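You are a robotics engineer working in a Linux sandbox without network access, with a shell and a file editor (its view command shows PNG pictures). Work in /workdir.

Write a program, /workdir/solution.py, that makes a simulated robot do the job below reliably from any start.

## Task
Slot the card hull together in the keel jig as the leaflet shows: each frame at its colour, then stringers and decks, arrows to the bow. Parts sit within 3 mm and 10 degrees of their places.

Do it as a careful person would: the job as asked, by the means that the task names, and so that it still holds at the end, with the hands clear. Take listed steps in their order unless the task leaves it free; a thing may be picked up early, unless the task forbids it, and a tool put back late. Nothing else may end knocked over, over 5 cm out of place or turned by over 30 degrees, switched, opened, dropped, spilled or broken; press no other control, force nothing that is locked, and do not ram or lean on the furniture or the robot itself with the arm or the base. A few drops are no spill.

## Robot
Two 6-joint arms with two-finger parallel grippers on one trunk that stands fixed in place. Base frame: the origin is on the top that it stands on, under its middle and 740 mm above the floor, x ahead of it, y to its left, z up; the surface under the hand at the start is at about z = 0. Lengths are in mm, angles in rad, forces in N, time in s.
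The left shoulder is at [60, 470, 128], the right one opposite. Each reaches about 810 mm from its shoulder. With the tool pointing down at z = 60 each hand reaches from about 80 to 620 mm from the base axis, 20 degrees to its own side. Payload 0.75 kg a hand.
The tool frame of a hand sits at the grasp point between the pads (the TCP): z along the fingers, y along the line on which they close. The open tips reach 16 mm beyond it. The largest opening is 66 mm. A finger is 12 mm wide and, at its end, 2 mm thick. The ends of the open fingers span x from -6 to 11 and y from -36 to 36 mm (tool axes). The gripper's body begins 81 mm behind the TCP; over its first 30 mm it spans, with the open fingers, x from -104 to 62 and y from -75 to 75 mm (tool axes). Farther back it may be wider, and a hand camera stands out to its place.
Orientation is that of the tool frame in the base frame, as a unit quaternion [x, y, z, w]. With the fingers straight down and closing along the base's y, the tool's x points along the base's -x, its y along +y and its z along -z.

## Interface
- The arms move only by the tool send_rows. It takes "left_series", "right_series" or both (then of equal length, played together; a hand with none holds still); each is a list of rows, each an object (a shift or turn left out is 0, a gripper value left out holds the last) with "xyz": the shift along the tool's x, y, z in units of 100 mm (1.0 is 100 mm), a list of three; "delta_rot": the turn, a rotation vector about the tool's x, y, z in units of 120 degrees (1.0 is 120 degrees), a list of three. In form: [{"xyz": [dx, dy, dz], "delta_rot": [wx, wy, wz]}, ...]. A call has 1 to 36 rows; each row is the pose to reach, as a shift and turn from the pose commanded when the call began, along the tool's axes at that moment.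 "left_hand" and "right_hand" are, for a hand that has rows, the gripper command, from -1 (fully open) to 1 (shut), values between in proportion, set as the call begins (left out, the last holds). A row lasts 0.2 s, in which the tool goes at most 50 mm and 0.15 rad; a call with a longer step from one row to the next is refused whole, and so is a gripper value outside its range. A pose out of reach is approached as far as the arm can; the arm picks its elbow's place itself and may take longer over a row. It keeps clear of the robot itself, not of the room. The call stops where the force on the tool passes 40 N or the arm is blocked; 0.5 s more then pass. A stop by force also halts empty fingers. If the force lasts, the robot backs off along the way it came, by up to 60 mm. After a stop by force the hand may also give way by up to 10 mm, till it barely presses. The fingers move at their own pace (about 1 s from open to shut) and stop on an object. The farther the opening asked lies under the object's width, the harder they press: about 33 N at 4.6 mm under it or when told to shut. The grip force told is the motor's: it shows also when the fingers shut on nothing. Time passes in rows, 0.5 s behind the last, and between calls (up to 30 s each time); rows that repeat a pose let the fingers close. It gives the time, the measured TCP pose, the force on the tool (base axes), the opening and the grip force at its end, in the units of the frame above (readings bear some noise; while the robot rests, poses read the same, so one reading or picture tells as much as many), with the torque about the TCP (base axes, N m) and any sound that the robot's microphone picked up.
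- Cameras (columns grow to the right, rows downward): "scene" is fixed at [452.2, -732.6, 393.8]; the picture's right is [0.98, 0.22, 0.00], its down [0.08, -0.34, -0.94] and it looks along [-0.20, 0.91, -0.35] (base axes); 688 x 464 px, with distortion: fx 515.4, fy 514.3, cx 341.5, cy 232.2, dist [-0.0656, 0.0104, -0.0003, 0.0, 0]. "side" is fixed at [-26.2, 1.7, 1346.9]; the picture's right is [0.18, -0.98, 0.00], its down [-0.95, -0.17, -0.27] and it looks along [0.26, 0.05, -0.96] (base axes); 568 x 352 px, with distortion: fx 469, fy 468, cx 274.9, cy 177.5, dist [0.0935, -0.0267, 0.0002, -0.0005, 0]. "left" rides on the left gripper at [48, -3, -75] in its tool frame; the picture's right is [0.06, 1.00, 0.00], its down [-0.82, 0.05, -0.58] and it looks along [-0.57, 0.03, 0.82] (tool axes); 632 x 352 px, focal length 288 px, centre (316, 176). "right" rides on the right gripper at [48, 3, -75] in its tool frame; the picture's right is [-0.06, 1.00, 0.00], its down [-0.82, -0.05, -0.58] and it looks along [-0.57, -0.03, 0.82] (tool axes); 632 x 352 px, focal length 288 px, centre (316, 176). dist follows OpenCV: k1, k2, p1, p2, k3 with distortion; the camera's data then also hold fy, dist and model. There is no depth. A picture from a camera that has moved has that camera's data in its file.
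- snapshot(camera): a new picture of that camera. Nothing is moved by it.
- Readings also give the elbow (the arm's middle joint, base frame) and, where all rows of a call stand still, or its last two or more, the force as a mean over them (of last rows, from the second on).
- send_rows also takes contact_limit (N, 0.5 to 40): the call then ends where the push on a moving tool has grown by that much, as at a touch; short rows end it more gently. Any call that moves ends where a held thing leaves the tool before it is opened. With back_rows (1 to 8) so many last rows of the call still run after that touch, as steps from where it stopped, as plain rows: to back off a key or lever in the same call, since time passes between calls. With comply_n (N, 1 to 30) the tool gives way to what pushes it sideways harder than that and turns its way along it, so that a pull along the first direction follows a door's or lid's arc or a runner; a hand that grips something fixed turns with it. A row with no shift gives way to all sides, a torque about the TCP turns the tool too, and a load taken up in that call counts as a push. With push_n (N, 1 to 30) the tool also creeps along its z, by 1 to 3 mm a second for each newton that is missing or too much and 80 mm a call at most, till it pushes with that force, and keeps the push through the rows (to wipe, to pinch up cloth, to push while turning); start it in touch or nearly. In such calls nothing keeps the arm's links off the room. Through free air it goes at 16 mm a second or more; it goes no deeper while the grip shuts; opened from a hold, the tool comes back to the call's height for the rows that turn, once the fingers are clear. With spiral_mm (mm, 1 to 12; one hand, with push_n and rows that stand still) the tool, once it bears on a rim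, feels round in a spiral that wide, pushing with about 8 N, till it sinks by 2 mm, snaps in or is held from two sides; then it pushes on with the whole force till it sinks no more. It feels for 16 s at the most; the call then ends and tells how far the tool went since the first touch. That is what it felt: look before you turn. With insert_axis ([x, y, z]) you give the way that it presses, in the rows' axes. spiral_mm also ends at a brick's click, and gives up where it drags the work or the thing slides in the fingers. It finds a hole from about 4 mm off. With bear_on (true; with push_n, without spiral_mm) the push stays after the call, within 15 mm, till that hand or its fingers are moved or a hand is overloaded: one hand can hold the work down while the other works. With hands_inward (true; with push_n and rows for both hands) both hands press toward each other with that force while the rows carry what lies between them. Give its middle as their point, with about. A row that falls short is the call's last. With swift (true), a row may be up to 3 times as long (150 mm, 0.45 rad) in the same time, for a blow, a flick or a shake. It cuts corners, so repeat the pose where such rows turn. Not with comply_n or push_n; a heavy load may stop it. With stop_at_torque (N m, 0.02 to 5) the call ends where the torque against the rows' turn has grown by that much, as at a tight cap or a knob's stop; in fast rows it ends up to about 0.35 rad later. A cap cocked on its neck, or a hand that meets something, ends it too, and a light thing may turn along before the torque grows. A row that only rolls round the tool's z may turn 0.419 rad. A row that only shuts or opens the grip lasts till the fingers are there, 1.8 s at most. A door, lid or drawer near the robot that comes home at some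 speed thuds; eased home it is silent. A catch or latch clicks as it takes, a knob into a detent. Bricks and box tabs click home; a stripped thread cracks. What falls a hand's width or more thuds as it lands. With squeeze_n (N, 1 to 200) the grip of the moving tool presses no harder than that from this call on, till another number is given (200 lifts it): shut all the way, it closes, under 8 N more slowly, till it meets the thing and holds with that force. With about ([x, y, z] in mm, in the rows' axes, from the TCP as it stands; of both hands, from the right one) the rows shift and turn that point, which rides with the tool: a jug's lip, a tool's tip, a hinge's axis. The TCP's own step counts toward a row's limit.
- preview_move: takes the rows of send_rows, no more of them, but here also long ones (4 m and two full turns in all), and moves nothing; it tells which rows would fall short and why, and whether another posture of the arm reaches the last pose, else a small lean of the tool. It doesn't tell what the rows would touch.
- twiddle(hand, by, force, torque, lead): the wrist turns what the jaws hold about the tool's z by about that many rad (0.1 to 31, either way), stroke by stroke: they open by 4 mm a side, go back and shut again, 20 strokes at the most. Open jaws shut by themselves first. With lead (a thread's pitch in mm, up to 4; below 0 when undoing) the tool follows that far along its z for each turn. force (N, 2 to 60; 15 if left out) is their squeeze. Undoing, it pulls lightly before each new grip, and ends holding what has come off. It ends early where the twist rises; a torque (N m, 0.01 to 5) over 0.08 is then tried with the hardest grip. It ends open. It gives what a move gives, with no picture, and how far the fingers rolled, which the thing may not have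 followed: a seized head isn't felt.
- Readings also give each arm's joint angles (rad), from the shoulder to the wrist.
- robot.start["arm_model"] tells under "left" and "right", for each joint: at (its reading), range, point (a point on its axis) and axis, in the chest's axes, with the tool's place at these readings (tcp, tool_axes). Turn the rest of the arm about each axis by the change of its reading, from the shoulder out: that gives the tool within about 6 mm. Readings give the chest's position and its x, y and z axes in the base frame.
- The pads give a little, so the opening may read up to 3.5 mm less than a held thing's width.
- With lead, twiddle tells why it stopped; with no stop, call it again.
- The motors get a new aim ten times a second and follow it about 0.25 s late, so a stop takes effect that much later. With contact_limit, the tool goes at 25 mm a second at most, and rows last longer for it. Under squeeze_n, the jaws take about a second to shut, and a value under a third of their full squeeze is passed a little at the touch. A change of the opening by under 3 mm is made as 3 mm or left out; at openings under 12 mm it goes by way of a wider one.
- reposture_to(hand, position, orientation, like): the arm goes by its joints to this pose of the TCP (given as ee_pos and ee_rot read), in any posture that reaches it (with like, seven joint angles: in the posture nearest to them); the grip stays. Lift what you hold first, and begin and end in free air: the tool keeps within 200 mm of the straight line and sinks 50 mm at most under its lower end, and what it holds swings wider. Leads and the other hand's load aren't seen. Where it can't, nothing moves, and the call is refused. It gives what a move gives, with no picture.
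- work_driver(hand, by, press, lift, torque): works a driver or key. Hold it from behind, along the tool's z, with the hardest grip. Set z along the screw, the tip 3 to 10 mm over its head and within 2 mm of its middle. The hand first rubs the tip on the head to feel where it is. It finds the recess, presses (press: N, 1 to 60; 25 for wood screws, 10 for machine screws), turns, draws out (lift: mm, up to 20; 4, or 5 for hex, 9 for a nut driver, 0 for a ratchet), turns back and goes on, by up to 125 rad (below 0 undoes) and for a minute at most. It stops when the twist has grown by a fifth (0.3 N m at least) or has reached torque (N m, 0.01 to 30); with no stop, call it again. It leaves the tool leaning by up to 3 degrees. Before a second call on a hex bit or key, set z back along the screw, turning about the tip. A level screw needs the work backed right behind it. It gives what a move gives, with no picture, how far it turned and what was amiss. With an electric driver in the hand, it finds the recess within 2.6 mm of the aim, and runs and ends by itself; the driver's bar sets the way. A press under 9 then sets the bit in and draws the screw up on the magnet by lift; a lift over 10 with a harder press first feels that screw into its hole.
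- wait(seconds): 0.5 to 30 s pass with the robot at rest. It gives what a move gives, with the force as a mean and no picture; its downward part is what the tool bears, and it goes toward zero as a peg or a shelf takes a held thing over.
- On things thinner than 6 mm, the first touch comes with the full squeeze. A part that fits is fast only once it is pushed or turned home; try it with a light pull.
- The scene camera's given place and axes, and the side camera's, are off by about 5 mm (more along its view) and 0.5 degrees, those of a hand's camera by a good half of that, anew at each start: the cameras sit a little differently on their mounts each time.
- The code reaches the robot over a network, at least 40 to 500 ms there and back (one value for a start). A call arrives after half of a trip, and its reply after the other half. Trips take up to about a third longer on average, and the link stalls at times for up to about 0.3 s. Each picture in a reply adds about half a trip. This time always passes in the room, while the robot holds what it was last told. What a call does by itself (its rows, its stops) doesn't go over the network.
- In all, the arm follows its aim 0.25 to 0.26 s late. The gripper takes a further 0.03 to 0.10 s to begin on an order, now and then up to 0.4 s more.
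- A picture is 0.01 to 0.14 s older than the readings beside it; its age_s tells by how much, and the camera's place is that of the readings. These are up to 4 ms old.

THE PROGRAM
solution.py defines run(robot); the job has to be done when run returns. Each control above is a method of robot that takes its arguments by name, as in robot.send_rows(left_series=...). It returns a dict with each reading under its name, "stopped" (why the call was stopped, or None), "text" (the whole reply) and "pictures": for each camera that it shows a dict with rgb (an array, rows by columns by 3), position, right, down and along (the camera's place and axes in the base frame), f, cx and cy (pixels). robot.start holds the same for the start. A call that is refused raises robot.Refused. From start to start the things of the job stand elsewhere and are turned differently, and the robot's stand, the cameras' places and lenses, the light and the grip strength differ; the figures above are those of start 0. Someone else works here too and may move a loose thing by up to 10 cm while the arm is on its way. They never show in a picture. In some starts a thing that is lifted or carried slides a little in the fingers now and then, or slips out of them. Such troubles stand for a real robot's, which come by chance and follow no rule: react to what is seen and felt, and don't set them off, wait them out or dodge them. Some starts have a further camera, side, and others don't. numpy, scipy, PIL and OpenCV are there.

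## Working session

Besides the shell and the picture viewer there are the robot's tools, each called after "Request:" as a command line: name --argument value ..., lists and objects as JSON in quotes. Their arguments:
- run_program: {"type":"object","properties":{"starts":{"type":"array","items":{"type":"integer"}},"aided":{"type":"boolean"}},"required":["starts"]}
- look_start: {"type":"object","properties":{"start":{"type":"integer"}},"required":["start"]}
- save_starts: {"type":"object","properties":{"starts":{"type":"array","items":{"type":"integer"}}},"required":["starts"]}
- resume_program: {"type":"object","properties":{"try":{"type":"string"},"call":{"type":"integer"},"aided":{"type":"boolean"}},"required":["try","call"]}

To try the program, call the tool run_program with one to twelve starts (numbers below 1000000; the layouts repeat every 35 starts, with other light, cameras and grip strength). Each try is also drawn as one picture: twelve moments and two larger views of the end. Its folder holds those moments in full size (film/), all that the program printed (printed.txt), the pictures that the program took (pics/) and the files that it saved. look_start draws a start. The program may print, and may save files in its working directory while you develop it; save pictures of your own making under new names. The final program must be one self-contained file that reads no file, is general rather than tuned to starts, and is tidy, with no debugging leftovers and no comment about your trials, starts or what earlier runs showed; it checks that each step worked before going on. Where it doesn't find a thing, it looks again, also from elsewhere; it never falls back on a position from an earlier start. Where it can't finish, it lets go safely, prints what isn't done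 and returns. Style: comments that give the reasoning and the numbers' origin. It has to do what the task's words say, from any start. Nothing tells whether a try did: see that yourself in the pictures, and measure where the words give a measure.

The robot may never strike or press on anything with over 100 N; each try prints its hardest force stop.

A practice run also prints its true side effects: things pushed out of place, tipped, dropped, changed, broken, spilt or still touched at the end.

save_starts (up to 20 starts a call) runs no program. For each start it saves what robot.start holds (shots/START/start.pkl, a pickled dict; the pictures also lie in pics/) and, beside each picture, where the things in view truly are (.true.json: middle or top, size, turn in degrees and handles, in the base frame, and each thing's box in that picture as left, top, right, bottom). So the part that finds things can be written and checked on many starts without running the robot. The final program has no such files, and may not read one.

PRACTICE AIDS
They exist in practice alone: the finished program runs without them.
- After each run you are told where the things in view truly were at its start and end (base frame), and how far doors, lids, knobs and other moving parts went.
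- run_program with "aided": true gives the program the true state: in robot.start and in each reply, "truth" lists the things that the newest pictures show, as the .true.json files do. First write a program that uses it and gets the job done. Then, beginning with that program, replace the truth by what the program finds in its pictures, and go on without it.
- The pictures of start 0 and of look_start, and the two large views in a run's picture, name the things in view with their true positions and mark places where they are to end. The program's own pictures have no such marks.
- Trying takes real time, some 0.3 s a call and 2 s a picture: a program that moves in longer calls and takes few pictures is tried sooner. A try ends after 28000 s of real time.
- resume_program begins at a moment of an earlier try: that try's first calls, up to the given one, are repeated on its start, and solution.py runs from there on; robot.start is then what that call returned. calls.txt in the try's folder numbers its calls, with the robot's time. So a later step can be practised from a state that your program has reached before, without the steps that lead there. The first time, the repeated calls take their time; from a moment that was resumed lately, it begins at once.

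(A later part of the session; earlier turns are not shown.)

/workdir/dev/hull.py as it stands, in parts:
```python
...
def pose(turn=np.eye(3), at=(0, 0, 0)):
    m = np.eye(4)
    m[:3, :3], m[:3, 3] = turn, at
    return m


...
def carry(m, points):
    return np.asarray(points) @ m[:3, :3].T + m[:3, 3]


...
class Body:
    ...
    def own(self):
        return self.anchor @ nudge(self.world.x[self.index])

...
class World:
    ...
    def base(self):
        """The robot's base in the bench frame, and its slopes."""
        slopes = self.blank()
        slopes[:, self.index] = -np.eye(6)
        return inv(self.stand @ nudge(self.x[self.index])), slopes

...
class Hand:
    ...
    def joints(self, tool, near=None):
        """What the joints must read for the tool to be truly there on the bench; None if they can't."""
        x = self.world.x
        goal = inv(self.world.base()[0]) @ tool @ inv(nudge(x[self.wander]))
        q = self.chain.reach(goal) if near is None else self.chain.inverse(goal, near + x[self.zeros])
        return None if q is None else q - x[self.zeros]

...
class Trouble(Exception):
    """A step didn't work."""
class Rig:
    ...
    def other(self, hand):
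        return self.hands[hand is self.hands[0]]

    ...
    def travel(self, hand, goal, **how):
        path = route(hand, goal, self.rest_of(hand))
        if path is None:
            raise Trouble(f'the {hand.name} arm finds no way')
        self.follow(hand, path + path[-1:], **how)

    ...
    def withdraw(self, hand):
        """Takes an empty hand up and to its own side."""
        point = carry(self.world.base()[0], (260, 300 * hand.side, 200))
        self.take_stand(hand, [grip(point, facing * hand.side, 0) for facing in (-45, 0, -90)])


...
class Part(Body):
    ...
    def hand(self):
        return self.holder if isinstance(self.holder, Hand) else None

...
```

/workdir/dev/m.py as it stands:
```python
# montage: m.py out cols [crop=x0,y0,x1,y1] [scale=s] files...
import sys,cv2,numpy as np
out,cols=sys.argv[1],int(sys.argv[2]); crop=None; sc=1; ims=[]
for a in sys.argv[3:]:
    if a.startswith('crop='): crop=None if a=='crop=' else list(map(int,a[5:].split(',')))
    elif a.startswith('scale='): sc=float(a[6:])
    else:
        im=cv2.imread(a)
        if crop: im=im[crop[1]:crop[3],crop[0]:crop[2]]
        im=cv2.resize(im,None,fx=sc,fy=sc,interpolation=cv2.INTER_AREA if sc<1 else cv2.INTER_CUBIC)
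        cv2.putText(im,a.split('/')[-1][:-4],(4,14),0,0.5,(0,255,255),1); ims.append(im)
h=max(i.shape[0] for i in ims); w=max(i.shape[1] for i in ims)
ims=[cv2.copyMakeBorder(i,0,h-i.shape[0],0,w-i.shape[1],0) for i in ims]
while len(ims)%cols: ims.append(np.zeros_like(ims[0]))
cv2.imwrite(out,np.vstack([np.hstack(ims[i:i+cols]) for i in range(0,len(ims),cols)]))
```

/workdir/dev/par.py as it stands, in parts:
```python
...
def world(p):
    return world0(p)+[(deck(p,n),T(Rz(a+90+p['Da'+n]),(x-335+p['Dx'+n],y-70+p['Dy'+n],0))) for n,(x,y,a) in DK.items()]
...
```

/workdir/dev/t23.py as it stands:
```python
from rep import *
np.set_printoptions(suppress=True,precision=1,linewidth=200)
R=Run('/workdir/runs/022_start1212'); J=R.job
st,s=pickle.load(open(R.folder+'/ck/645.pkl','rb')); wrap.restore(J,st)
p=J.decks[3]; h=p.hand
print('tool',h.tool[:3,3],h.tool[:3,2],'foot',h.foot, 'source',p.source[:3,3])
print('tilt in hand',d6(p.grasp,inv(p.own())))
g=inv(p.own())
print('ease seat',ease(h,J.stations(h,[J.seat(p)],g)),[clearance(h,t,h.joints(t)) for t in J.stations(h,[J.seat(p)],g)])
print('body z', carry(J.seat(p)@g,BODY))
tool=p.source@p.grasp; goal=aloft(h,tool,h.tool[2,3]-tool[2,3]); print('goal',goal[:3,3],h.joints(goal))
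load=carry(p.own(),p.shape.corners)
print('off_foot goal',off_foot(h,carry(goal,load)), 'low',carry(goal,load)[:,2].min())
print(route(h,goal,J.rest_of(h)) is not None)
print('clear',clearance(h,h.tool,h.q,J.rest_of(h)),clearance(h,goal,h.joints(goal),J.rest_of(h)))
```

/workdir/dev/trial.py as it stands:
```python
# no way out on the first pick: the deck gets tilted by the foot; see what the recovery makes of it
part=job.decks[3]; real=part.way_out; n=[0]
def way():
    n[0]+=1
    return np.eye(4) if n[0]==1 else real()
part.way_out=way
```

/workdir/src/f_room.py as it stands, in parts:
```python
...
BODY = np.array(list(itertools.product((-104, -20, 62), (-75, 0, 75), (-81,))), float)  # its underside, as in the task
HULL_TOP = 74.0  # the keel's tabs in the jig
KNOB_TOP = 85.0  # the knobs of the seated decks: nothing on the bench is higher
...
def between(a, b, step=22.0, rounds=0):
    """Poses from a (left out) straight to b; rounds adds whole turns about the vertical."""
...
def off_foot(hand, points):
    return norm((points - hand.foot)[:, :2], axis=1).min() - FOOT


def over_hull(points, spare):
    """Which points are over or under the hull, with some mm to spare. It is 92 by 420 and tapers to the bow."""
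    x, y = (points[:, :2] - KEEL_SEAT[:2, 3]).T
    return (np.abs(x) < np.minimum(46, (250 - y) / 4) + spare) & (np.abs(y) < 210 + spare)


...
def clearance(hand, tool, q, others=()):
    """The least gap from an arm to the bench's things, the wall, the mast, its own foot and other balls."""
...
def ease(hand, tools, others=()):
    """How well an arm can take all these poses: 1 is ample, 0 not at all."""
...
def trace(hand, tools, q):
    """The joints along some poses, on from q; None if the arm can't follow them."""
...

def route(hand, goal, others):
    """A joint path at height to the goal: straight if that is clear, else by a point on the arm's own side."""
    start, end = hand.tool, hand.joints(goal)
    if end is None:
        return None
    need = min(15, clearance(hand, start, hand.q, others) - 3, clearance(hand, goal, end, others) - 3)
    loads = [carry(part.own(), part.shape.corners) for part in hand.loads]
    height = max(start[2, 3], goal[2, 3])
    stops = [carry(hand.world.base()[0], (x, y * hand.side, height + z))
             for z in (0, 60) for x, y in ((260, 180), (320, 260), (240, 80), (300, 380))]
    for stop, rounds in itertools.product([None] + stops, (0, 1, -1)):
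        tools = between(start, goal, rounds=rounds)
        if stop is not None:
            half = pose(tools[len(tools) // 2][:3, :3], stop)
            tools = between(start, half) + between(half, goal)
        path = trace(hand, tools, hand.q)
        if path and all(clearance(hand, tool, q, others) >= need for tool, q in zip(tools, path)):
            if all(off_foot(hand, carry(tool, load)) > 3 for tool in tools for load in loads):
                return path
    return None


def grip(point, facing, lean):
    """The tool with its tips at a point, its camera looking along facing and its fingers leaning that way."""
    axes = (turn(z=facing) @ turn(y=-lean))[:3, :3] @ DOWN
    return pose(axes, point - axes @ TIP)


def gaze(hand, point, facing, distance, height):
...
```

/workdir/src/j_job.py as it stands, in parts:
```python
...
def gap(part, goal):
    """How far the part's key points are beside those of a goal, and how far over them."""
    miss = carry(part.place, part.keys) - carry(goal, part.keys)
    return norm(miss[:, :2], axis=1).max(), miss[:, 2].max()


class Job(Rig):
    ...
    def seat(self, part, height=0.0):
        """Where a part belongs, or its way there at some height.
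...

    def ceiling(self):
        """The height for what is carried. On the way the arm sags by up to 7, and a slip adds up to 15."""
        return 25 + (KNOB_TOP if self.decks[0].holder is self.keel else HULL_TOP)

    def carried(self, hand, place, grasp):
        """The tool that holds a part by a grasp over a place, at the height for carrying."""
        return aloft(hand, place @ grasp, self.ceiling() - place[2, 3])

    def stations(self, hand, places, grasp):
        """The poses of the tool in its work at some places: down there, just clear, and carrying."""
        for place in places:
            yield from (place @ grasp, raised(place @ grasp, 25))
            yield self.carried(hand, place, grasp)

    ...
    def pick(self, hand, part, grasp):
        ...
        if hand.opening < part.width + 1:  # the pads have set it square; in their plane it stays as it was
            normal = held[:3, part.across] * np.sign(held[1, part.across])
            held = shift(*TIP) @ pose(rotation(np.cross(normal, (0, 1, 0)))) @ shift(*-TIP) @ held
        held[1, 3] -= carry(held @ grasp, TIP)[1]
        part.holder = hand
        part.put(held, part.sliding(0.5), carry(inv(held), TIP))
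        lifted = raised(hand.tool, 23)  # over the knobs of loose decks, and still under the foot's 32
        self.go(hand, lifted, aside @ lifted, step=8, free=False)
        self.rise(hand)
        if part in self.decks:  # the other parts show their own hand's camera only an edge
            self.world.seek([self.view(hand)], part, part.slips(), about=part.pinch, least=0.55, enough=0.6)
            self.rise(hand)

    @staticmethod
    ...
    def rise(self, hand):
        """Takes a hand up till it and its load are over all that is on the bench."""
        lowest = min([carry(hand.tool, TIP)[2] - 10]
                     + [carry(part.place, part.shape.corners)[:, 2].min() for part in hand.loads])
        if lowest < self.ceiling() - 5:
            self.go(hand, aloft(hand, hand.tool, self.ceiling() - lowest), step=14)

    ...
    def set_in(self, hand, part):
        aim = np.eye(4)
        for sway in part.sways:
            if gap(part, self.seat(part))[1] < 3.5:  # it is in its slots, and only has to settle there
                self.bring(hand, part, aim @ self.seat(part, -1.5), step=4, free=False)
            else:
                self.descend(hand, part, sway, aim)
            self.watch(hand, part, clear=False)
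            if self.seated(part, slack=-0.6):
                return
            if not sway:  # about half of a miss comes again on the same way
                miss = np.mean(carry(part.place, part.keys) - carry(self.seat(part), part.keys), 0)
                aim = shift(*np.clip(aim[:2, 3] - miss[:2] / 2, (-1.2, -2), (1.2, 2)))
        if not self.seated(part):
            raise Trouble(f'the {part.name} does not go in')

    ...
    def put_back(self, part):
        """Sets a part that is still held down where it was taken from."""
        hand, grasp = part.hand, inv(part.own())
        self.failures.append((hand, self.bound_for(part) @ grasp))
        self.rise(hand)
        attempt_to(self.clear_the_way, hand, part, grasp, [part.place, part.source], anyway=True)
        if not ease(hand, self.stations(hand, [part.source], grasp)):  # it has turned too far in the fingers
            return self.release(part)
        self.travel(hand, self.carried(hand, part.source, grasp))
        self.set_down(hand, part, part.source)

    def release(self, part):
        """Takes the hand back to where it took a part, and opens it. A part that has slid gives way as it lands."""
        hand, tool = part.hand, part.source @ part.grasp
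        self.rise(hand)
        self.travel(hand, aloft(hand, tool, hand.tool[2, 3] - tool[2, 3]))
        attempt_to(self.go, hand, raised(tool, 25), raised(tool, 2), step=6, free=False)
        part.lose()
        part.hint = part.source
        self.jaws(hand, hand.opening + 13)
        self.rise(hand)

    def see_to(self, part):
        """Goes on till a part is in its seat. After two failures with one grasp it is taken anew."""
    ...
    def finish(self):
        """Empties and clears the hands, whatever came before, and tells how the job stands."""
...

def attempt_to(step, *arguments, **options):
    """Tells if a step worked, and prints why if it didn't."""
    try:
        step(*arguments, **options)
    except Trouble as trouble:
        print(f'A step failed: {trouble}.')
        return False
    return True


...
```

```bash
cd /workdir; python3 - <<'E'
import re
p='src/f_room.py'; s=open(p).read()
old=s[s.index('def route('):s.index('def grip(')]
new='''def route(hand, goal, others):
    """A joint path at height to the goal: straight if that is clear, else by a point on the arm's own side."""
    start, end = hand.tool, hand.joints(goal)
    if end is None:
        return None
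    loads = [carry(part.own(), part.shape.corners) for part in hand.loads]

    def gaps(tool, q):
        foot = min((off_foot(hand, carry(tool, load)) for load in loads), default=np.inf)
        return np.array([clearance(hand, tool, q, others), foot])

    # The way need not be roomier than its ends are.
    need = np.min([(15, 3), gaps(start, hand.q) - 3, gaps(goal, end) - 3], 0)
    height = max(start[2, 3], goal[2, 3])
    stops = [carry(hand.world.base()[0], (x, y * hand.side, height + z))
             for z in (0, 60) for x, y in ((260, 180), (320, 260), (240, 80), (300, 380))]
    for stop, rounds in itertools.product([None] + stops, (0, 1, -1)):
        tools = between(start, goal, rounds=rounds)
        if stop is not None:
            half = pose(tools[len(tools) // 2][:3, :3], stop)
            tools = between(start, half) + between(half, goal)
        path = trace(hand, tools, hand.q)
        if path and all((gaps(tool, q) >= need).all() for tool, q in zip(tools, path)):
            return path
    return None


'''
s=s.replace(old,new); open(p,'w').write(s)

p='src/j_job.py'; s=open(p).read()
s=s.replace('''    def ceiling(self):
        """The height for what is carried. On the way the arm sags by up to 7, and a slip adds up to 15."""
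        return 25 + (KNOB_TOP if self.decks[0].holder is self.keel else HULL_TOP)
''','''    def top(self):
        """The height of the hull as far as it is built."""
        return KNOB_TOP if self.decks[0].holder is self.keel else HULL_TOP

    def ceiling(self):
        """The height for what is carried. On the way the arm sags by up to 7, and a slip adds up to 15."""
        return self.top() + 25
''')
s=s.replace('''        for sway in part.sways:
            if gap(part, self.seat(part))[1] < 3.5:''','''        for sway in part.sways:
            body = carry(self.seat(part) @ inv(part.own()), BODY)
            if (over_hull(body, 25) & (body[:, 2] < self.top())).any():
                raise Trouble(f'the {part.name} has swung so far that the gripper would bear on the hull')
            if gap(part, self.seat(part))[1] < 3.5:''')
s=s.replace('''        hand, tool = part.hand, part.source @ part.grasp
        self.rise(hand)
        self.travel(''','''        hand, tool = part.hand, part.source @ part.grasp
        self.rise(hand)
        attempt_to(self.withdraw, self.other(hand))
        self.travel(''')
s=s.replace('''        self.rise(hand)
        attempt_to(self.clear_the_way, hand, part, grasp, [part.place, part.source], anyway=True)
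        if not ease(hand, self.stations(hand, [part.source], grasp)):  # it has turned too far in the fingers
            return self.release(part)
''','''        if not ease(hand, self.stations(hand, [part.source], grasp)):  # it has turned too far in the fingers
            return self.release(part)
        self.rise(hand)
        if not attempt_to(self.clear_the_way, hand, part, grasp, [part.place, part.source], anyway=True):
            self.withdraw(self.other(hand))
''')
open(p,'w').write(s)
E
cat >> dev/trial.py <<'E'
job.see_to(part); job.finish(); raise SystemExit
E
./mkdev.sh; awk 'length>120' dev/hull.py; cd dev; python3 t23.py | tail -3
```

```text
off_foot goal -0.5912406107275956 low 63.60935216952366
True
clear 4.661864684918129 64.93146231771215
```

Request:
resume_program --try "020_start1212" --call 540

```text
start 1212: the program ran to its end; ended at 876 s after 25 calls; force stops 0; side effects: hf deck3 is still touched; picture: runs/023_start1212/film.png
truly, at the start (base frame, mm): keel middle [523.0, 75.0, 36.0], turned -90.0 degrees; red frame middle [385.0, 30.0, 31.0], turned -90.0 degrees; orange frame middle [385.0, 190.0, 31.0], turned -90.0 degrees; yellow frame middle [385.0, -50.0, 31.0], turned -90.0 degrees; green frame middle [385.0, 110.0, 31.0], turned -90.0 degrees; teal frame middle [385.0, 230.0, 31.0], turned -90.0 degrees; blue frame middle [385.0, -90.0, 31.0], turned -90.0 degrees; purple frame middle [385.0, 150.0, 31.0], turned -90.0 degrees; pink frame middle [385.0, -10.0, 31.0], turned -90.0 degrees; black frame middle [385.0, 70.0, 31.0], turned -90.0 degrees; stringer middle [459.0, 70.0, 14.0], turned -90.0 degrees; stringer middle [491.0, 70.0, 14.0], turned -90.0 degrees; bow deck middle [427.0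, -163.0, 10.0], turned -22.0 degrees; fore deck middle [387.0, 351.0, 10.0], turned 27.0 degrees; middle deck middle [104.0, -167.0, 10.0], turned 152.0 degrees; stern deck middle [207.0, 486.0, 10.0], turned 149.0 degrees
truly, at the end (base frame, mm): keel middle [267.0, 75.0, 44.0], turned -90.0 degrees; red frame middle [267.0, 220.0, 41.0], turned -90.0 degrees; orange frame middle [267.0, 178.0, 41.0], turned -90.0 degrees; yellow frame middle [267.0, 136.0, 41.0], turned -92.0 degrees; green frame middle [267.0, 94.0, 41.0], turned -91.0 degrees; teal frame middle [267.0, 52.0, 41.0], turned -91.0 degrees; blue frame middle [267.0, 10.0, 41.0], turned -91.0 degrees; purple frame middle [267.0, -33.0, 41.0], turned -90.0 degrees; pink frame middle [267.0, -74.0, 41.0], turned -90.0 degrees; black frame middle [267.0, -116.0, 41.0], turned -90.0 degrees; stringer middle [289.0, 31.0, 58.0], turned -90.0 degrees; stringer middle [245.0, 30.0, 58.0], turned -90.0 degrees; bow deck middle [267.0, 230.0, 76.0], turned -90.0 degrees; fore deck middle [267.0, 115.0, 76.0], turned -90.0 degrees; middle deck middle [267.0, 9.0, 76.0], turned -90.0 degrees; stern deck middle [213.0, 483.0, 101.0], turned 149.0 degrees
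A step failed: the stern deck has swung so far that the gripper would bear on the hull.
A step failed: the stern deck has swung so far that the gripper would bear on the hull.
Traceback (most recent call last):
  File "/workdir/dev/wrap.py", line 130, in main
    H.run(log)
    ~~~~~^^^^^
  File "solution.py", line 2039, in run
    attempt_to(job.build)
    ~~~~~~~~~~^^^^^^^^^^^
  File "solution.py", line 2030, in attempt_to
    step(*arguments, **options)
    ~~~~^^^^^^^^^^^^^^^^^^^^^^^
  File "solution.py", line 2003, in build
    self.begin()
    ~~~~~~~~~~^^
  File "/workdir/dev/wrap.py", line 126, in begin
    if os.path.exists('/workdir/dev/trial.py'): exec(open('/workdir/dev/trial.py').read(),dict(vars(H),job=job,S=S,robot=log))
                                                ~~~~^^^^^^^^^^^^^^^^^^^^^^^^^^^^^^^^^^^^^^^^^^^^^^^^^^^^^^^^^^^^^^^^^^^^^^^^^^
  File "<string>", line 7, in <module>
  File "solution.py", line 1982, in see_to
    if again and part.hand and not attempt_to(self.put_back, part):
                                   ~~~~~~~~~~^^^^^^^^^^^^^^^^^^^^^
  File "solution.py", line 2030, in attempt_to
    step(*arguments, **options)
    ~~~~^^^^^^^^^^^^^^^^^^^^^^^
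  File "/workdir/dev/wrap.py", line 106, in g
    return f(self,*a,**k)
  File "solution.py", line 1954, in put_back
    return self.release(part)
           ~~~~~~~~~~~~^^^^^^
  File "/workdir/dev/wrap.py", line 106, in g
    return f(self,*a,**k)
  File "solution.py", line 1967, in release
    attempt_to(self.go, hand, raised(tool, 25), raised(tool, 2), step=6, free=False)
    ~~~~~~~~~~^^^^^^^^^^^^^^^^^^^^^^^^^^^^^^^^^^^^^^^^^^^^^^^^^^^^^^^^^^^^^^^^^^^^^^
TypeError: attempt_to() got multiple values for argument 'step'
real 94 cpu 3 sim 876.2
```

```bash
cd /workdir; python3 - <<'E'
p='src/j_job.py'; s=open(p).read()
s=s.replace("def attempt_to(step, *arguments, **options):","def attempt_to(act, *arguments, **options):").replace("        step(*arguments, **options)\n","        act(*arguments, **options)\n")
open(p,'w').write(s)
E
grep -n "def attempt_to" -A9 src/j_job.py; cat dev/trial.py; ./mkdev.sh
```

```text
494:def attempt_to(act, *arguments, **options):
495-    """Tells if a step worked, and prints why if it didn't."""
496-    try:
497-        act(*arguments, **options)
498-    except Trouble as trouble:
499-        print(f'A step failed: {trouble}.')
500-        return False
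501-    return True
502-
503-
# no way out on the first pick: the deck gets tilted by the foot; see what the recovery makes of it
part=job.decks[3]; real=part.way_out; n=[0]
def way():
    n[0]+=1
    return np.eye(4) if n[0]==1 else real()
part.way_out=way
job.see_to(part); job.finish(); raise SystemExit
```

Request:
resume_program --try "020_start1212" --call 540

```text
start 1212: the program ran to its end; ended at 1084 s after 113 calls; force stops 1, the hardest at 40 N; side effects: none; picture: runs/024_start1212/film.png
truly, at the start (base frame, mm): keel middle [523.0, 75.0, 36.0], turned -90.0 degrees; red frame middle [385.0, 30.0, 31.0], turned -90.0 degrees; orange frame middle [385.0, 190.0, 31.0], turned -90.0 degrees; yellow frame middle [385.0, -50.0, 31.0], turned -90.0 degrees; green frame middle [385.0, 110.0, 31.0], turned -90.0 degrees; teal frame middle [385.0, 230.0, 31.0], turned -90.0 degrees; blue frame middle [385.0, -90.0, 31.0], turned -90.0 degrees; purple frame middle [385.0, 150.0, 31.0], turned -90.0 degrees; pink frame middle [385.0, -10.0, 31.0], turned -90.0 degrees; black frame middle [385.0, 70.0, 31.0], turned -90.0 degrees; stringer middle [459.0, 70.0, 14.0], turned -90.0 degrees; stringer middle [491.0, 70.0, 14.0], turned -90.0 degrees; bow deck middle [427.0, -163.0, 10.0], turned -22.0 degrees; fore deck middle [387.0, 351.0, 10.0], turned 27.0 degrees; middle deck middle [104.0, -167.0, 10.0], turned 152.0 degrees; stern deck middle [207.0, 486.0, 10.0], turned 149.0 degrees
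truly, at the end (base frame, mm): keel middle [316.0, 116.0, 43.0], turned -89.0 degrees; red frame middle [317.0, 261.0, 35.0], turned -89.0 degrees; orange frame middle [312.0, 219.0, 38.0], turned -88.0 degrees; yellow frame middle [312.0, 177.0, 40.0], turned -89.0 degrees; green frame middle [315.0, 135.0, 43.0], turned -89.0 degrees; teal frame middle [316.0, 93.0, 45.0], turned -90.0 degrees; blue frame middle [316.0, 51.0, 46.0], turned -89.0 degrees; purple frame middle [320.0, 9.0, 48.0], turned -89.0 degrees; pink frame middle [327.0, -33.0, 50.0], turned -88.0 degrees; black frame middle [328.0, -75.0, 52.0], turned -89.0 degrees; stringer middle [341.0, 70.0, 24.0], turned -87.0 degrees; stringer middle [338.0, 76.0, 68.0], turned -86.0 degrees; bow deck middle [357.0, 282.0, 14.0], turned -84.0 degrees; fore deck middle [375.0, 152.0, 37.0], turned -90.0 degrees; middle deck middle [387.0, 50.0, 35.0], turned -78.0 degrees; stern deck middle [116.0, 508.0, 10.0], turned 151.0 degrees
A step failed: the stern deck has swung so far that the gripper would bear on the hull.
A step failed: the stern deck has swung so far that the gripper would bear on the hull.
A step failed: the left arm stopped: stopped in row 4 (left hand): the force on the tool passed its limit at 40 N (the readings are from after the stop); the commanded pose is now the measured one.
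A step failed: the stern deck has swung so far that the gripper would bear on the hull.
A step failed: the stern deck is not where it was.
A step failed: the stern deck is nowhere to be seen.
A step failed: the left camera does not make out the bench.
A step failed: the left camera does not make out the bench.
A step failed: the left camera does not make out the bench.
A step failed: the left camera does not make out the bench.
A step failed: the left camera does not make out the bench.
A step failed: the stern deck cannot be put in its place.
Not in place: stern deck.
real 390 cpu 39 sim 1084.3
```

```bash
cd /workdir; grep -v "spot\|arrow" runs/024_start1212/log.txt | cut -c1-210 | head -130
```

```text
FIT_IN [c540] stern deck
LOCATE [c540] stern deck
INSPECT [c540] stern deck
   828.5 c542 l 40 to [-111.   343.4  150. ] miss [ 0.3 -0.8 -0.8 -0.2  0.3 -0.1] open 65.9 grip 0.1 F [12. -5.  4.]
      see 215l 0.81/59 0.0s (0.8 0.2)
      see 215l 0.87/55 0.1s (0.2 0.0) | stern 0.78/124 by [ 0.1 -0.2 -0.  -0.   0.   0.1] at [-178.1  415.7    0. ] -121.4
      see 215l 0.87/56 0.1s (0.2 0.0) | stern 0.78/124 by [ 1.  -0.4 -0.  -0.   0.  -0.3] at [-178.1  415.7   -0. ] -121.4
      see 215l 0.81/54 0.1s (0.1 0.0) | stern 0.37/112 by [-1.1  0.3  0.   0.  -0.  -0.1] at [-161.   405.3    0. ] 58.8
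      see 215l 0.87/52 0.1s (0.0 0.0) | stern 0.36/115 by [-0.2 -0.5  0.   0.   0.   4.7] at [-174.3  402.4    0. ] -26.4
      see 215l 0.87/54 0.1s (1.2 0.0) | stern 0.33/109 by [ 0.2  2.2 -0.  -0.  -0.  -5. ] at [-164.8  418.    -0. ] 143.9
      see 215l 0.81/61 0.1s (0.2 0.0) | stern 0.31/103 by [ 0.7  0.4 -0.   0.  -0.  -0.3] at [-177.2  417.1   -0. ] 58.6
      ->  at [-178.1  415.7    0. ] -121.4
   836.5 c544 r 32 to [-114.5 -282.8  213.5] miss [-0.3  1.1  1.2  0.2 -0.3 -0.1] open 65.9 grip 0.2 F [8. 9. 2.]
PICK [c544] left stern deck  grasp [ 0.  10.   8.5] z [-0.0, -0.34, -0.94]
   844.0 c545 l 31 to [-162.3  406.1  123.7] miss [ 0.3  0.2 -0.   0.1  0.2  0.3] open 65.9 grip 0.1 F [13. -0. -1.]
      see 216l 0.87/48 0.1s (0.3 0.0) | stern 0.74/142 by [-0.   0.1 -0.  -0.  -0.  -0.1] at [-178.   415.7    0. ] -121.5
   846.6 c547 l  8 to [-162.2  406.1   47.2] miss [ 0.4  0.4  0.5  0.2 -0.3  0.2] open 42.2 grip 0.1 F [ 1. -1.  7.]
      see 217l 0.87/32 0.0s (0.3 0.0) | stern 0.81/137 by [-0.1  0.1  0.1 -0.1  0.  -0. ] at [-177.9  415.7    0.1] -121.5
   848.5 c549 l  5 to [-162.   406.    22.3] miss [ 0.2 -0.4 -0.1  0.2 -0.4  0.1] open 42.2 grip 0.0 F [2. 1. 8.]
      see 218l 0.87/25 0.0s (0.2 0.0)
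   850.6 c551 l  6 to [-161.6  405.4   21.7] miss [-0.5 -0.4  0.2 -0.2  0.1  0.1] open 23.3 grip 13.4 F [-7.  3. -0.]
   852.5 c552 l  5 to [-162.1  405.    44.9] miss [ 0.4 -1.5 -0.4 -0.2  0.3 -0. ] open 23.3 grip 13.2 F [  1.   2. -12.]
   854.7 c553 l  8 to [-161.7  403.5  133.7] miss [-0.2 -1.6 -0.3 -0.3  0.1 -0.1] open 23.3 grip 13.5 F [  2.   2. -11.]
      see 219l 0.68/26 0.0s (0.1 0.0) | stern 0.26/156 by [ 0.  -1.  -3.3  2.  -0.2  0.3] at [-179.2  412.   107.9] -121.1
      see 219l 0.70/25 0.0s (0.1 0.0) | stern 0.30/154 by [ 0.1  0.2 -4.   5.9 -0.1  0.4] at [-178.1  411.3  107.2] -121.1
      see 219l 0.73/23 0.0s (0.1 0.0) | stern 0.33/165 by [-0.3  3.2 -6.4 14.8  0.4  0.3] at [-175.5  410.   104.8] -121.1
      see 219l 0.79/21 0.1s (0.1 0.0) | stern 0.34/170 by [-0.   4.7 -4.4 19.5  0.  -0.1] at [-174.2  409.   106.8] -121.5
      see 219l 0.63/31 0.1s (0.2 0.0) | stern 0.30/159 by [-0.  -2.1  0.8 -9.7 -0.1 -0. ] at [-180.9  413.3  114.9] -121.6
      see 219l 0.79/21 0.1s (0.1 0.0) | stern 0.33/168 by [-0.   2.3 -3.   7.5  0.1  0.1] at [-174.2  409.   106.7] -121.2
      see 219l 0.61/32 0.1s (0.2 0.0) | stern 0.32/163 by [-0.1 -0.7 -1.6 -2.2  0.1 -0. ] at [-181.2  413.5  115.1] -121.6
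      see 219l 0.87/19 0.0s (0.1 0.0) | stern 0.46/189 by [-0.1  4.1 -3.1 10.1  0.2  0.1] at [-170.5  406.8  106.3] -121.1
      see 219l 0.55/36 0.0s (0.2 0.0) | stern 0.37/152 by [-0.  -0.4 -2.1 -2.9  0.2  0.5] at [-181.7  413.8  117.6] -121.2
      see 219l 0.87/19 0.1s (0.1 0.0) | stern 0.73/202 by [-0.6  2.4 -3.2  3.4  1.5 -0.5] at [-169.1  406.5  105.2] -121.2
      ->  at [-169.1  406.5  105.2] -121.2
   856.9 c555 l  4 to [-161.7  401.6  170.4] miss [ 1.8 -1.5 -0.8 -0.2 -0.1 -0.4] open 23.3 grip 14.3 F [ 3. -1. -9.]
   862.8 c556 l 26 to [-118.2 -130.2  125.8] miss [ 1.8  0.7  2.6 -0.1 -0.5  0. ] open 23.3 grip 13.5 F [-5. 13.  3.]
   863.6 c557 r  1 to [-114.5 -282.8  213.5] miss [-0.8 -0.4  0.4  0.1 -0.1  0. ] open 65.9 grip 0.1 F [-4. -4.  0.]
      see 220r 221l 0.66/568 0.86/85 0.2s (0.8 0.1) (1.0 0.1) | hull [ 0.1 -0.6 -0.  -0.2] | stern 0.77/97 0.79/203 by [ 0.   0.2  0.   0.1 -0.   0.1] off [ 1.6  0.6 45.8  0.1 -0.5  0.2]
      ->  off [ 1.6  0.6 45.8  0.1 -0.5  0.2]
SET_IN [c559] left stern deck
TROUBLE the stern deck has swung so far that the gripper would bear on the hull
RECOVER [c559] stern deck
FIT_IN [c559] stern deck
   865.4 c560 l  2 to [-118.4 -130.4  125.7] miss [ 1.5  0.1  1.1 -0.1 -0.3 -0. ] open 23.3 grip 13.1 F [ 1. -2.  6.]
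   866.3 c561 r  1 to [-114.6 -282.9  213.5] miss [ 0.4  0.1 -1.4 -0.1  0.2  0.1] open 65.9 grip 0.0 F [-8. -8. -5.]
      see 222r 223l 0.66/578 0.86/81 0.2s (0.2 0.1) (0.4 0.0) | hull [ 0.1 -0.7 -0.  -0.2] | stern 0.79/98 0.78/201 by [0. 0. 0. 0. 0. 0.] off [ 0.1  0.7 43.5  0.1 -0.3 -0. ]
      ->  off [ 0.1  0.7 43.5  0.1 -0.3 -0. ]
SET_IN [c563] left stern deck
TROUBLE the stern deck has swung so far that the gripper would bear on the hull
RECOVER [c563] stern deck
PUT_BACK [c563] stern deck
RELEASE [c563] stern deck
   869.6 c564 r  9 to [-120.  -365.2  214.6] miss [ 0.5  0.4  0.1  0.2 -0.2  0.1] open 65.9 grip 0.1 F [-6. -4. -6.]
   !! send_rows stopped in row 4 (left hand): the force on the tool passed its limit at 40 N (the readings are from after the stop); the commanded pose is now the measured one
TROUBLE the left arm stopped: stopped in row 4 (left hand): the force on the tool passed its limit at 40 N (the readings are from after the stop); the commanded pose is now the measured one
   871.1 c565 l 26 to [-162.   406.   125.4] miss [  23.3 -500.9   34.5  -20.6   41.2  104. ] open 23.3 grip 13.4 F [-6. 12.  1.]
RECOVER [c565] stern deck
FIT_IN [c565] stern deck
   873.4 c567 l  4 to [-118.3 -130.5  125.7] miss [-0.9  0.8  3.1 -0.3 -0.1  0. ] open 23.3 grip 13.7 F [-5. 14.  1.]
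   876.2 c568 r  9 to [-114.5 -282.9  213.5] miss [-2.4 -2.9  1.1 -0.1 -0.1  0.1] open 65.9 grip 0.0 F [-9. -5. -4.]
      see 224r 225l 0.53/589 0.85/53 2.8s (0.3 0.0) (0.2 0.1) | hull [ 0.1 -0.6 -0.  -0. ] | stern 0.59/92 0.64/194 by [ 0.7 -1.2  1.7 -5.8 -1.8  1.4] off [-1.1 -0.9 48.3 -5.9 -2.   1.5]
      ->  off [-1.1 -0.9 48.3 -5.9 -2.   1.5]
SET_IN [c570] left stern deck
TROUBLE the stern deck has swung so far that the gripper would bear on the hull
RECOVER [c570] stern deck
PUT_BACK [c570] stern deck
RELEASE [c570] stern deck
   882.3 c571 r  9 to [-119.9 -365.2  214.6] miss [-1.7 -0.8  0.   0.4 -0.2  0.1] open 65.9 grip 0.1 F [-8. -6. -7.]
   888.2 c572 l 26 to [-162.   406.   129.6] miss [ 2.  -0.2 -0.  -0.1  0.2 -0.1] open 23.7 grip 14.4 F [16. -3.  3.]
   892.9 c573 l 19 to [-162.1  406.    24.3] miss [ 0.4 -1.6  0.5  0.1 -0.1 -0.2] open 22.9 grip 13.2 F [ 4. -4. 10.]
   894.7 c574 l  6 to [-161.7  404.4   24.8] miss [-0.3 -0.7  0.2 -0.2  0.3  0. ] open 36.3 grip 0.1 F [-5.  1. -4.]
   897.2 c575 l  9 to [-162.   403.7  133.7] miss [-1.  -0.7  1.3 -0.5  0.1 -0. ] open 36.3 grip 0.2 F [  2.  -1. -10.]
FIT_IN [c575] stern deck
LOCATE [c575] stern deck
INSPECT [c575] stern deck
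   902.9 c576 l 22 to [-181.6  317.3  150. ] miss [ 0.5 -0.3  0.8 -0.   0.   0.1] open 65.9 grip 0.0 F [-6.  7. -7.]
      see 226l 0.83/76 0.0s (1.0 0.2)
      see 226l 0.86/71 0.1s (0.6 0.1) | stern 0.78/108 by [ 0.3  3.6 -0.  -0.  -0.  -0.4] at [-175.   413.5    0.1] -121.8
      see 226l 0.86/71 0.1s (0.6 0.1) | stern 0.75/113 by [-0.3  0.3 -0.  -0.  -0.  -0. ] at [-174.9  413.5   -0. ] -121.8
      see 226l 0.87/65 0.1s (0.4 0.0) | stern 0.44/112 by [-1.5  0.1 -0.   0.   0.  -9.3] at [-159.3  401.7   -0. ] 48.9
      see 226l 0.87/65 0.1s (0.9 0.1) | stern 0.30/121 by [ 0.9  1.2 -0.  -0.   0.   4.8] at [-170.7  400.3   -0. ] -27.0
      see 226l 0.86/71 0.1s (2.4 0.1) | stern 0.39/114 by [-1.   0.5 -0.1  0.  -0.  -4.8] at [-161.   415.7   -0.1] 143.3
      see 226l 0.84/74 0.1s (0.6 0.1) | stern 0.28/119 by [ 0.7 -0.9 -0.   0.1  0.  -0.4] at [-174.2  413.6   -0. ] 57.7
      ->  at [-175.   413.5    0.1] -121.8
PICK [c577] left stern deck  grasp [ 0.  10.   8.5] z [-0.0, -0.34, -0.94]
   910.7 c578 l 23 to [-159.2  403.8  123.7] miss [-0.6 -0.1 -0.1  0.   0.3  0.3] open 65.9 grip 0.1 F [-5.  2.  1.]
      see 227l 0.87/46 0.1s (0.6 0.0) | stern 0.76/141 by [-0.  -0.1 -0.1 -0.1  0.  -0. ] at [-175.   413.6   -0. ] -121.9
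   913.3 c580 l  8 to [-159.2  403.8   47.1] miss [-0.9 -0.1 -0.8  0.1 -0.2  0.1] open 42.2 grip 0.0 F [0. 0. 8.]
      see 228l 0.87/34 0.1s (0.3 0.0) | stern 0.04/141 by [ 0.2 -0.1  0.   0.   0.   0. ] at [-175.2  413.4    0. ] -121.9
      see 228l 0.87/34 0.1s (0.2 0.0) | stern 0.04/140 by [ 0.5 -0.2 -0.  -0.   0.  -0.3] at [-175.5  413.2   -0. ] -122.1
      SEEK FAILED stern deck
TROUBLE the stern deck is not where it was
RECOVER [c581] stern deck
   916.1 c582 l  8 to [-159.8  403.6  133.7] miss [-2.5 -0.  -1.2 -0.4  0.1 -0.1] open 42.2 grip 0.1 F [  3.   1. -10.]
FIT_IN [c582] stern deck
LOCATE [c582] stern deck
INSPECT [c582] stern deck
   921.8 c583 l 22 to [-178.7  315.2  149.9] miss [-0.2  0.3  1.9  0.1 -0.3 -0. ] open 65.9 grip 0.1 F [-6.  7. -7.]
      see 229l 0.87/79 0.0s (1.0 0.2)
      see 229l 0.87/75 0.1s (0.2 0.0) | stern 0.06/115 by [-2.4 -1.4 -0.   0.  -0.   0. ] at [-174.9  416.4   -0. ] -121.9
      SEEK FAILED stern deck
   925.0 c585 l  9 to [-127.8  361.1  217.5] miss [-1.5  1.5  0.1  0.2  0.  -0.1] open 65.9 grip 0.1 F [ 2. -1. -7.]
      see 230l 0.87/58 0.0s (0.5 0.1)
      see 230l 0.86/54 0.0s (0.2 0.0) | stern 0.04/97 by [-0.4 -0.6 -0.   0.   0.   0. ] at [-175.3  414.2   -0. ] -121.9
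      SEEK FAILED stern deck
   927.2 c587 l  4 to [-108.1  341.4  149.9] miss [-0.6  1.4  0.4 -0.3 -0.2 -0.1] open 65.9 grip 0.0 F [-9.  4. -3.]
      see 231l 0.87/62 0.0s (0.3 0.0)
      see 231l 0.86/57 0.1s (0.1 0.0) | stern 0.04/111 by [ 0.4 -0.5  0.  -0.   0.   2.6] at [-175.6  413.4    0. ] -119.2
      see 231l 0.87/62 0.1s (0.1 0.1) | stern 0.21/84 by [ 4.1 -1.4  0.  -0.   0.  -2.6] at [-248.9  474.7    0. ] -118.7
      see 231l 0.87/62 0.1s (0.5 0.1) | stern 0.11/85 by [-1.1 -1.  -0.  -0.   0.  -0.5] at [-227.5  467.5   -0. ] 63.5
      see 231l 0.87/62 0.1s (0.5 0.1) | stern 0.21/86 by [-0.9  2.6  0.   0.   0.   1.6] at [-240.9  467.1    0. ] -24.5
      see 231l 0.87/62 0.1s (0.3 0.1) | stern 0.18/78 by [ 2.   3.9  0.   0.  -0.  -5. ] at [-236.   479.7    0. ] 149.0
      see 231l 0.87/62 0.1s (0.7 0.1) | stern 0.20/82 by [ 6.9  1.4  0.   0.   0.  -0.7] at [-244.1  484.6    0. ] 63.3
      SEEK FAILED stern deck
   930.3 c589 l  8 to [  0.5 350.7 257. ] miss [ 1.2 -0.5  0.8  0.2  0.1  0.3] open 65.9 grip 0.0 F [-12.  -0.  -9.]
      see 232l 0.49/139 1.3s (1.5 0.3)
      SEEK FAILED stern deck
   944.8 c592 l 56 to [ 68.6 259.5 256.7] miss [-0.3 -1.5 -0.2 -0.4  0.2 -0. ] open 65.9 grip 0.1 F [-13.   4.  -6.]
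      see 233l 0.58/630 0.1s (1.7 0.2)
      SEEK FAILED stern deck
   948.4 c594 l 11 to [-161.   188.3  257.1] miss [-1.2 -0.1 -1.2  0.1 -0.   0. ] open 65.9 grip 0.1 F [ 8. -8.  2.]
      see 234l 0.84/144 0.1s (2.1 0.4)
      see 234l 0.84/120 0.1s (0.3 0.1) | stern 0.18/51 by [ 1.8 -1.4 -0.   0.   0.   0.1] at [-487.4  256.1   -0. ] -92.1
      see 234l 0.84/127 0.1s (0.4 0.1) | stern 0.15/54 by [ 8.6  3.   0.  -0.   0.  -2.3] at [-468.7  265.8    0. ] 85.4
      see 234l 0.84/144 0.1s (0.3 0.1) | stern 0.24/57 by [-2.1  3.8  0.   0.  -0.   4.3] at [-478.4  251.4    0. ] 2.1
      see 234l 0.84/144 0.1s (0.4 0.1) | stern 0.26/56 by [ 2.3  4.6 -0.   0.   0.  -1.5] at [-478.  263.   -0.] 176.2
      see 234l 0.84/144 0.1s (0.3 0.1) | stern 0.18/52 by [ 4.   2.   0.   0.  -0.   1.4] at [-487.8  261.9    0. ] 89.2
      SEEK FAILED stern deck
   955.0 c596 l 24 to [ 37.7 196.1 256.4] miss [-0.8  0.1 -0.5  0.  -0.1  0. ] open 65.9 grip 0.1 F [-17.  10. -12.]
      see 235l 0.59/476 0.1s (0.4 0.1)
```

View /workdir/runs/024_start1212/film.png

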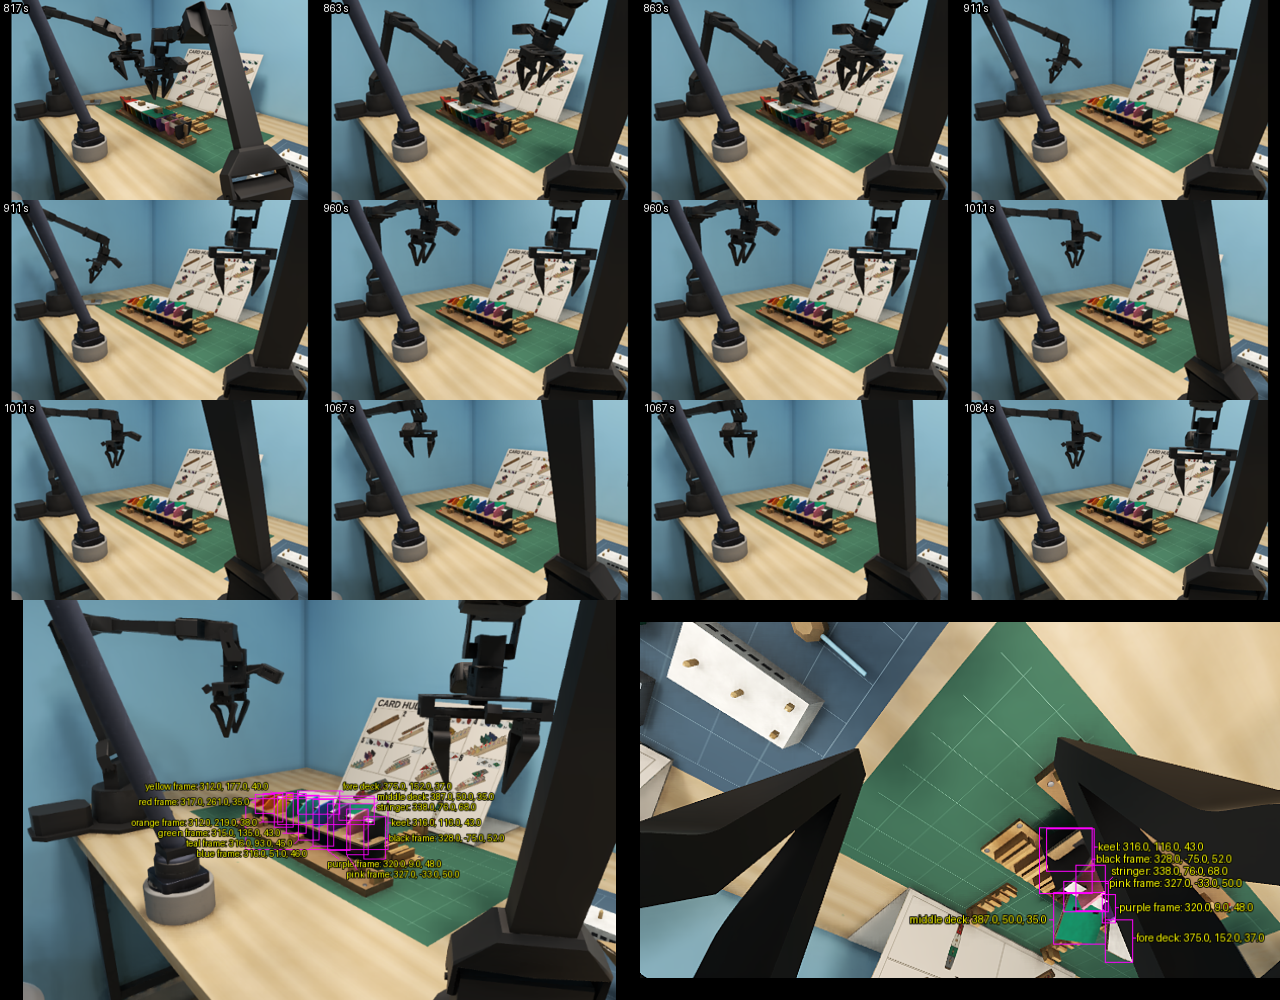

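```bash
cd /workdir; ls runs/024_start1212/ov | head -40; python3 dev/m.py v/a.png 2 scale=.55 runs/024_start1212/ov/227_left.jpg runs/024_start1212/ov/228_left.jpg runs/024_start1212/ov/229_left.jpg runs/024_start1212/ov/230_left.jpg runs/024_start1212/ov/231_left.jpg runs/024_start1212/ov/232_left.jpg
```

```text
215_left.jpg
216_left.jpg
217_left.jpg
218_left.jpg
219_left.jpg
220_right.jpg
221_left.jpg
222_right.jpg
223_left.jpg
224_right.jpg
225_left.jpg
226_left.jpg
227_left.jpg
228_left.jpg
229_left.jpg
230_left.jpg
231_left.jpg
232_left.jpg
233_left.jpg
234_left.jpg
235_left.jpg
236_left.jpg
237_right.jpg
238_right.jpg
239_right.jpg
240_right.jpg
241_right.jpg
242_left.jpg
243_left.jpg
244_left.jpg
245_left.jpg
246_left.jpg
247_right.jpg
248_right.jpg
249_right.jpg
250_right.jpg
251_right.jpg
252_left.jpg
253_left.jpg
254_left.jpg
```

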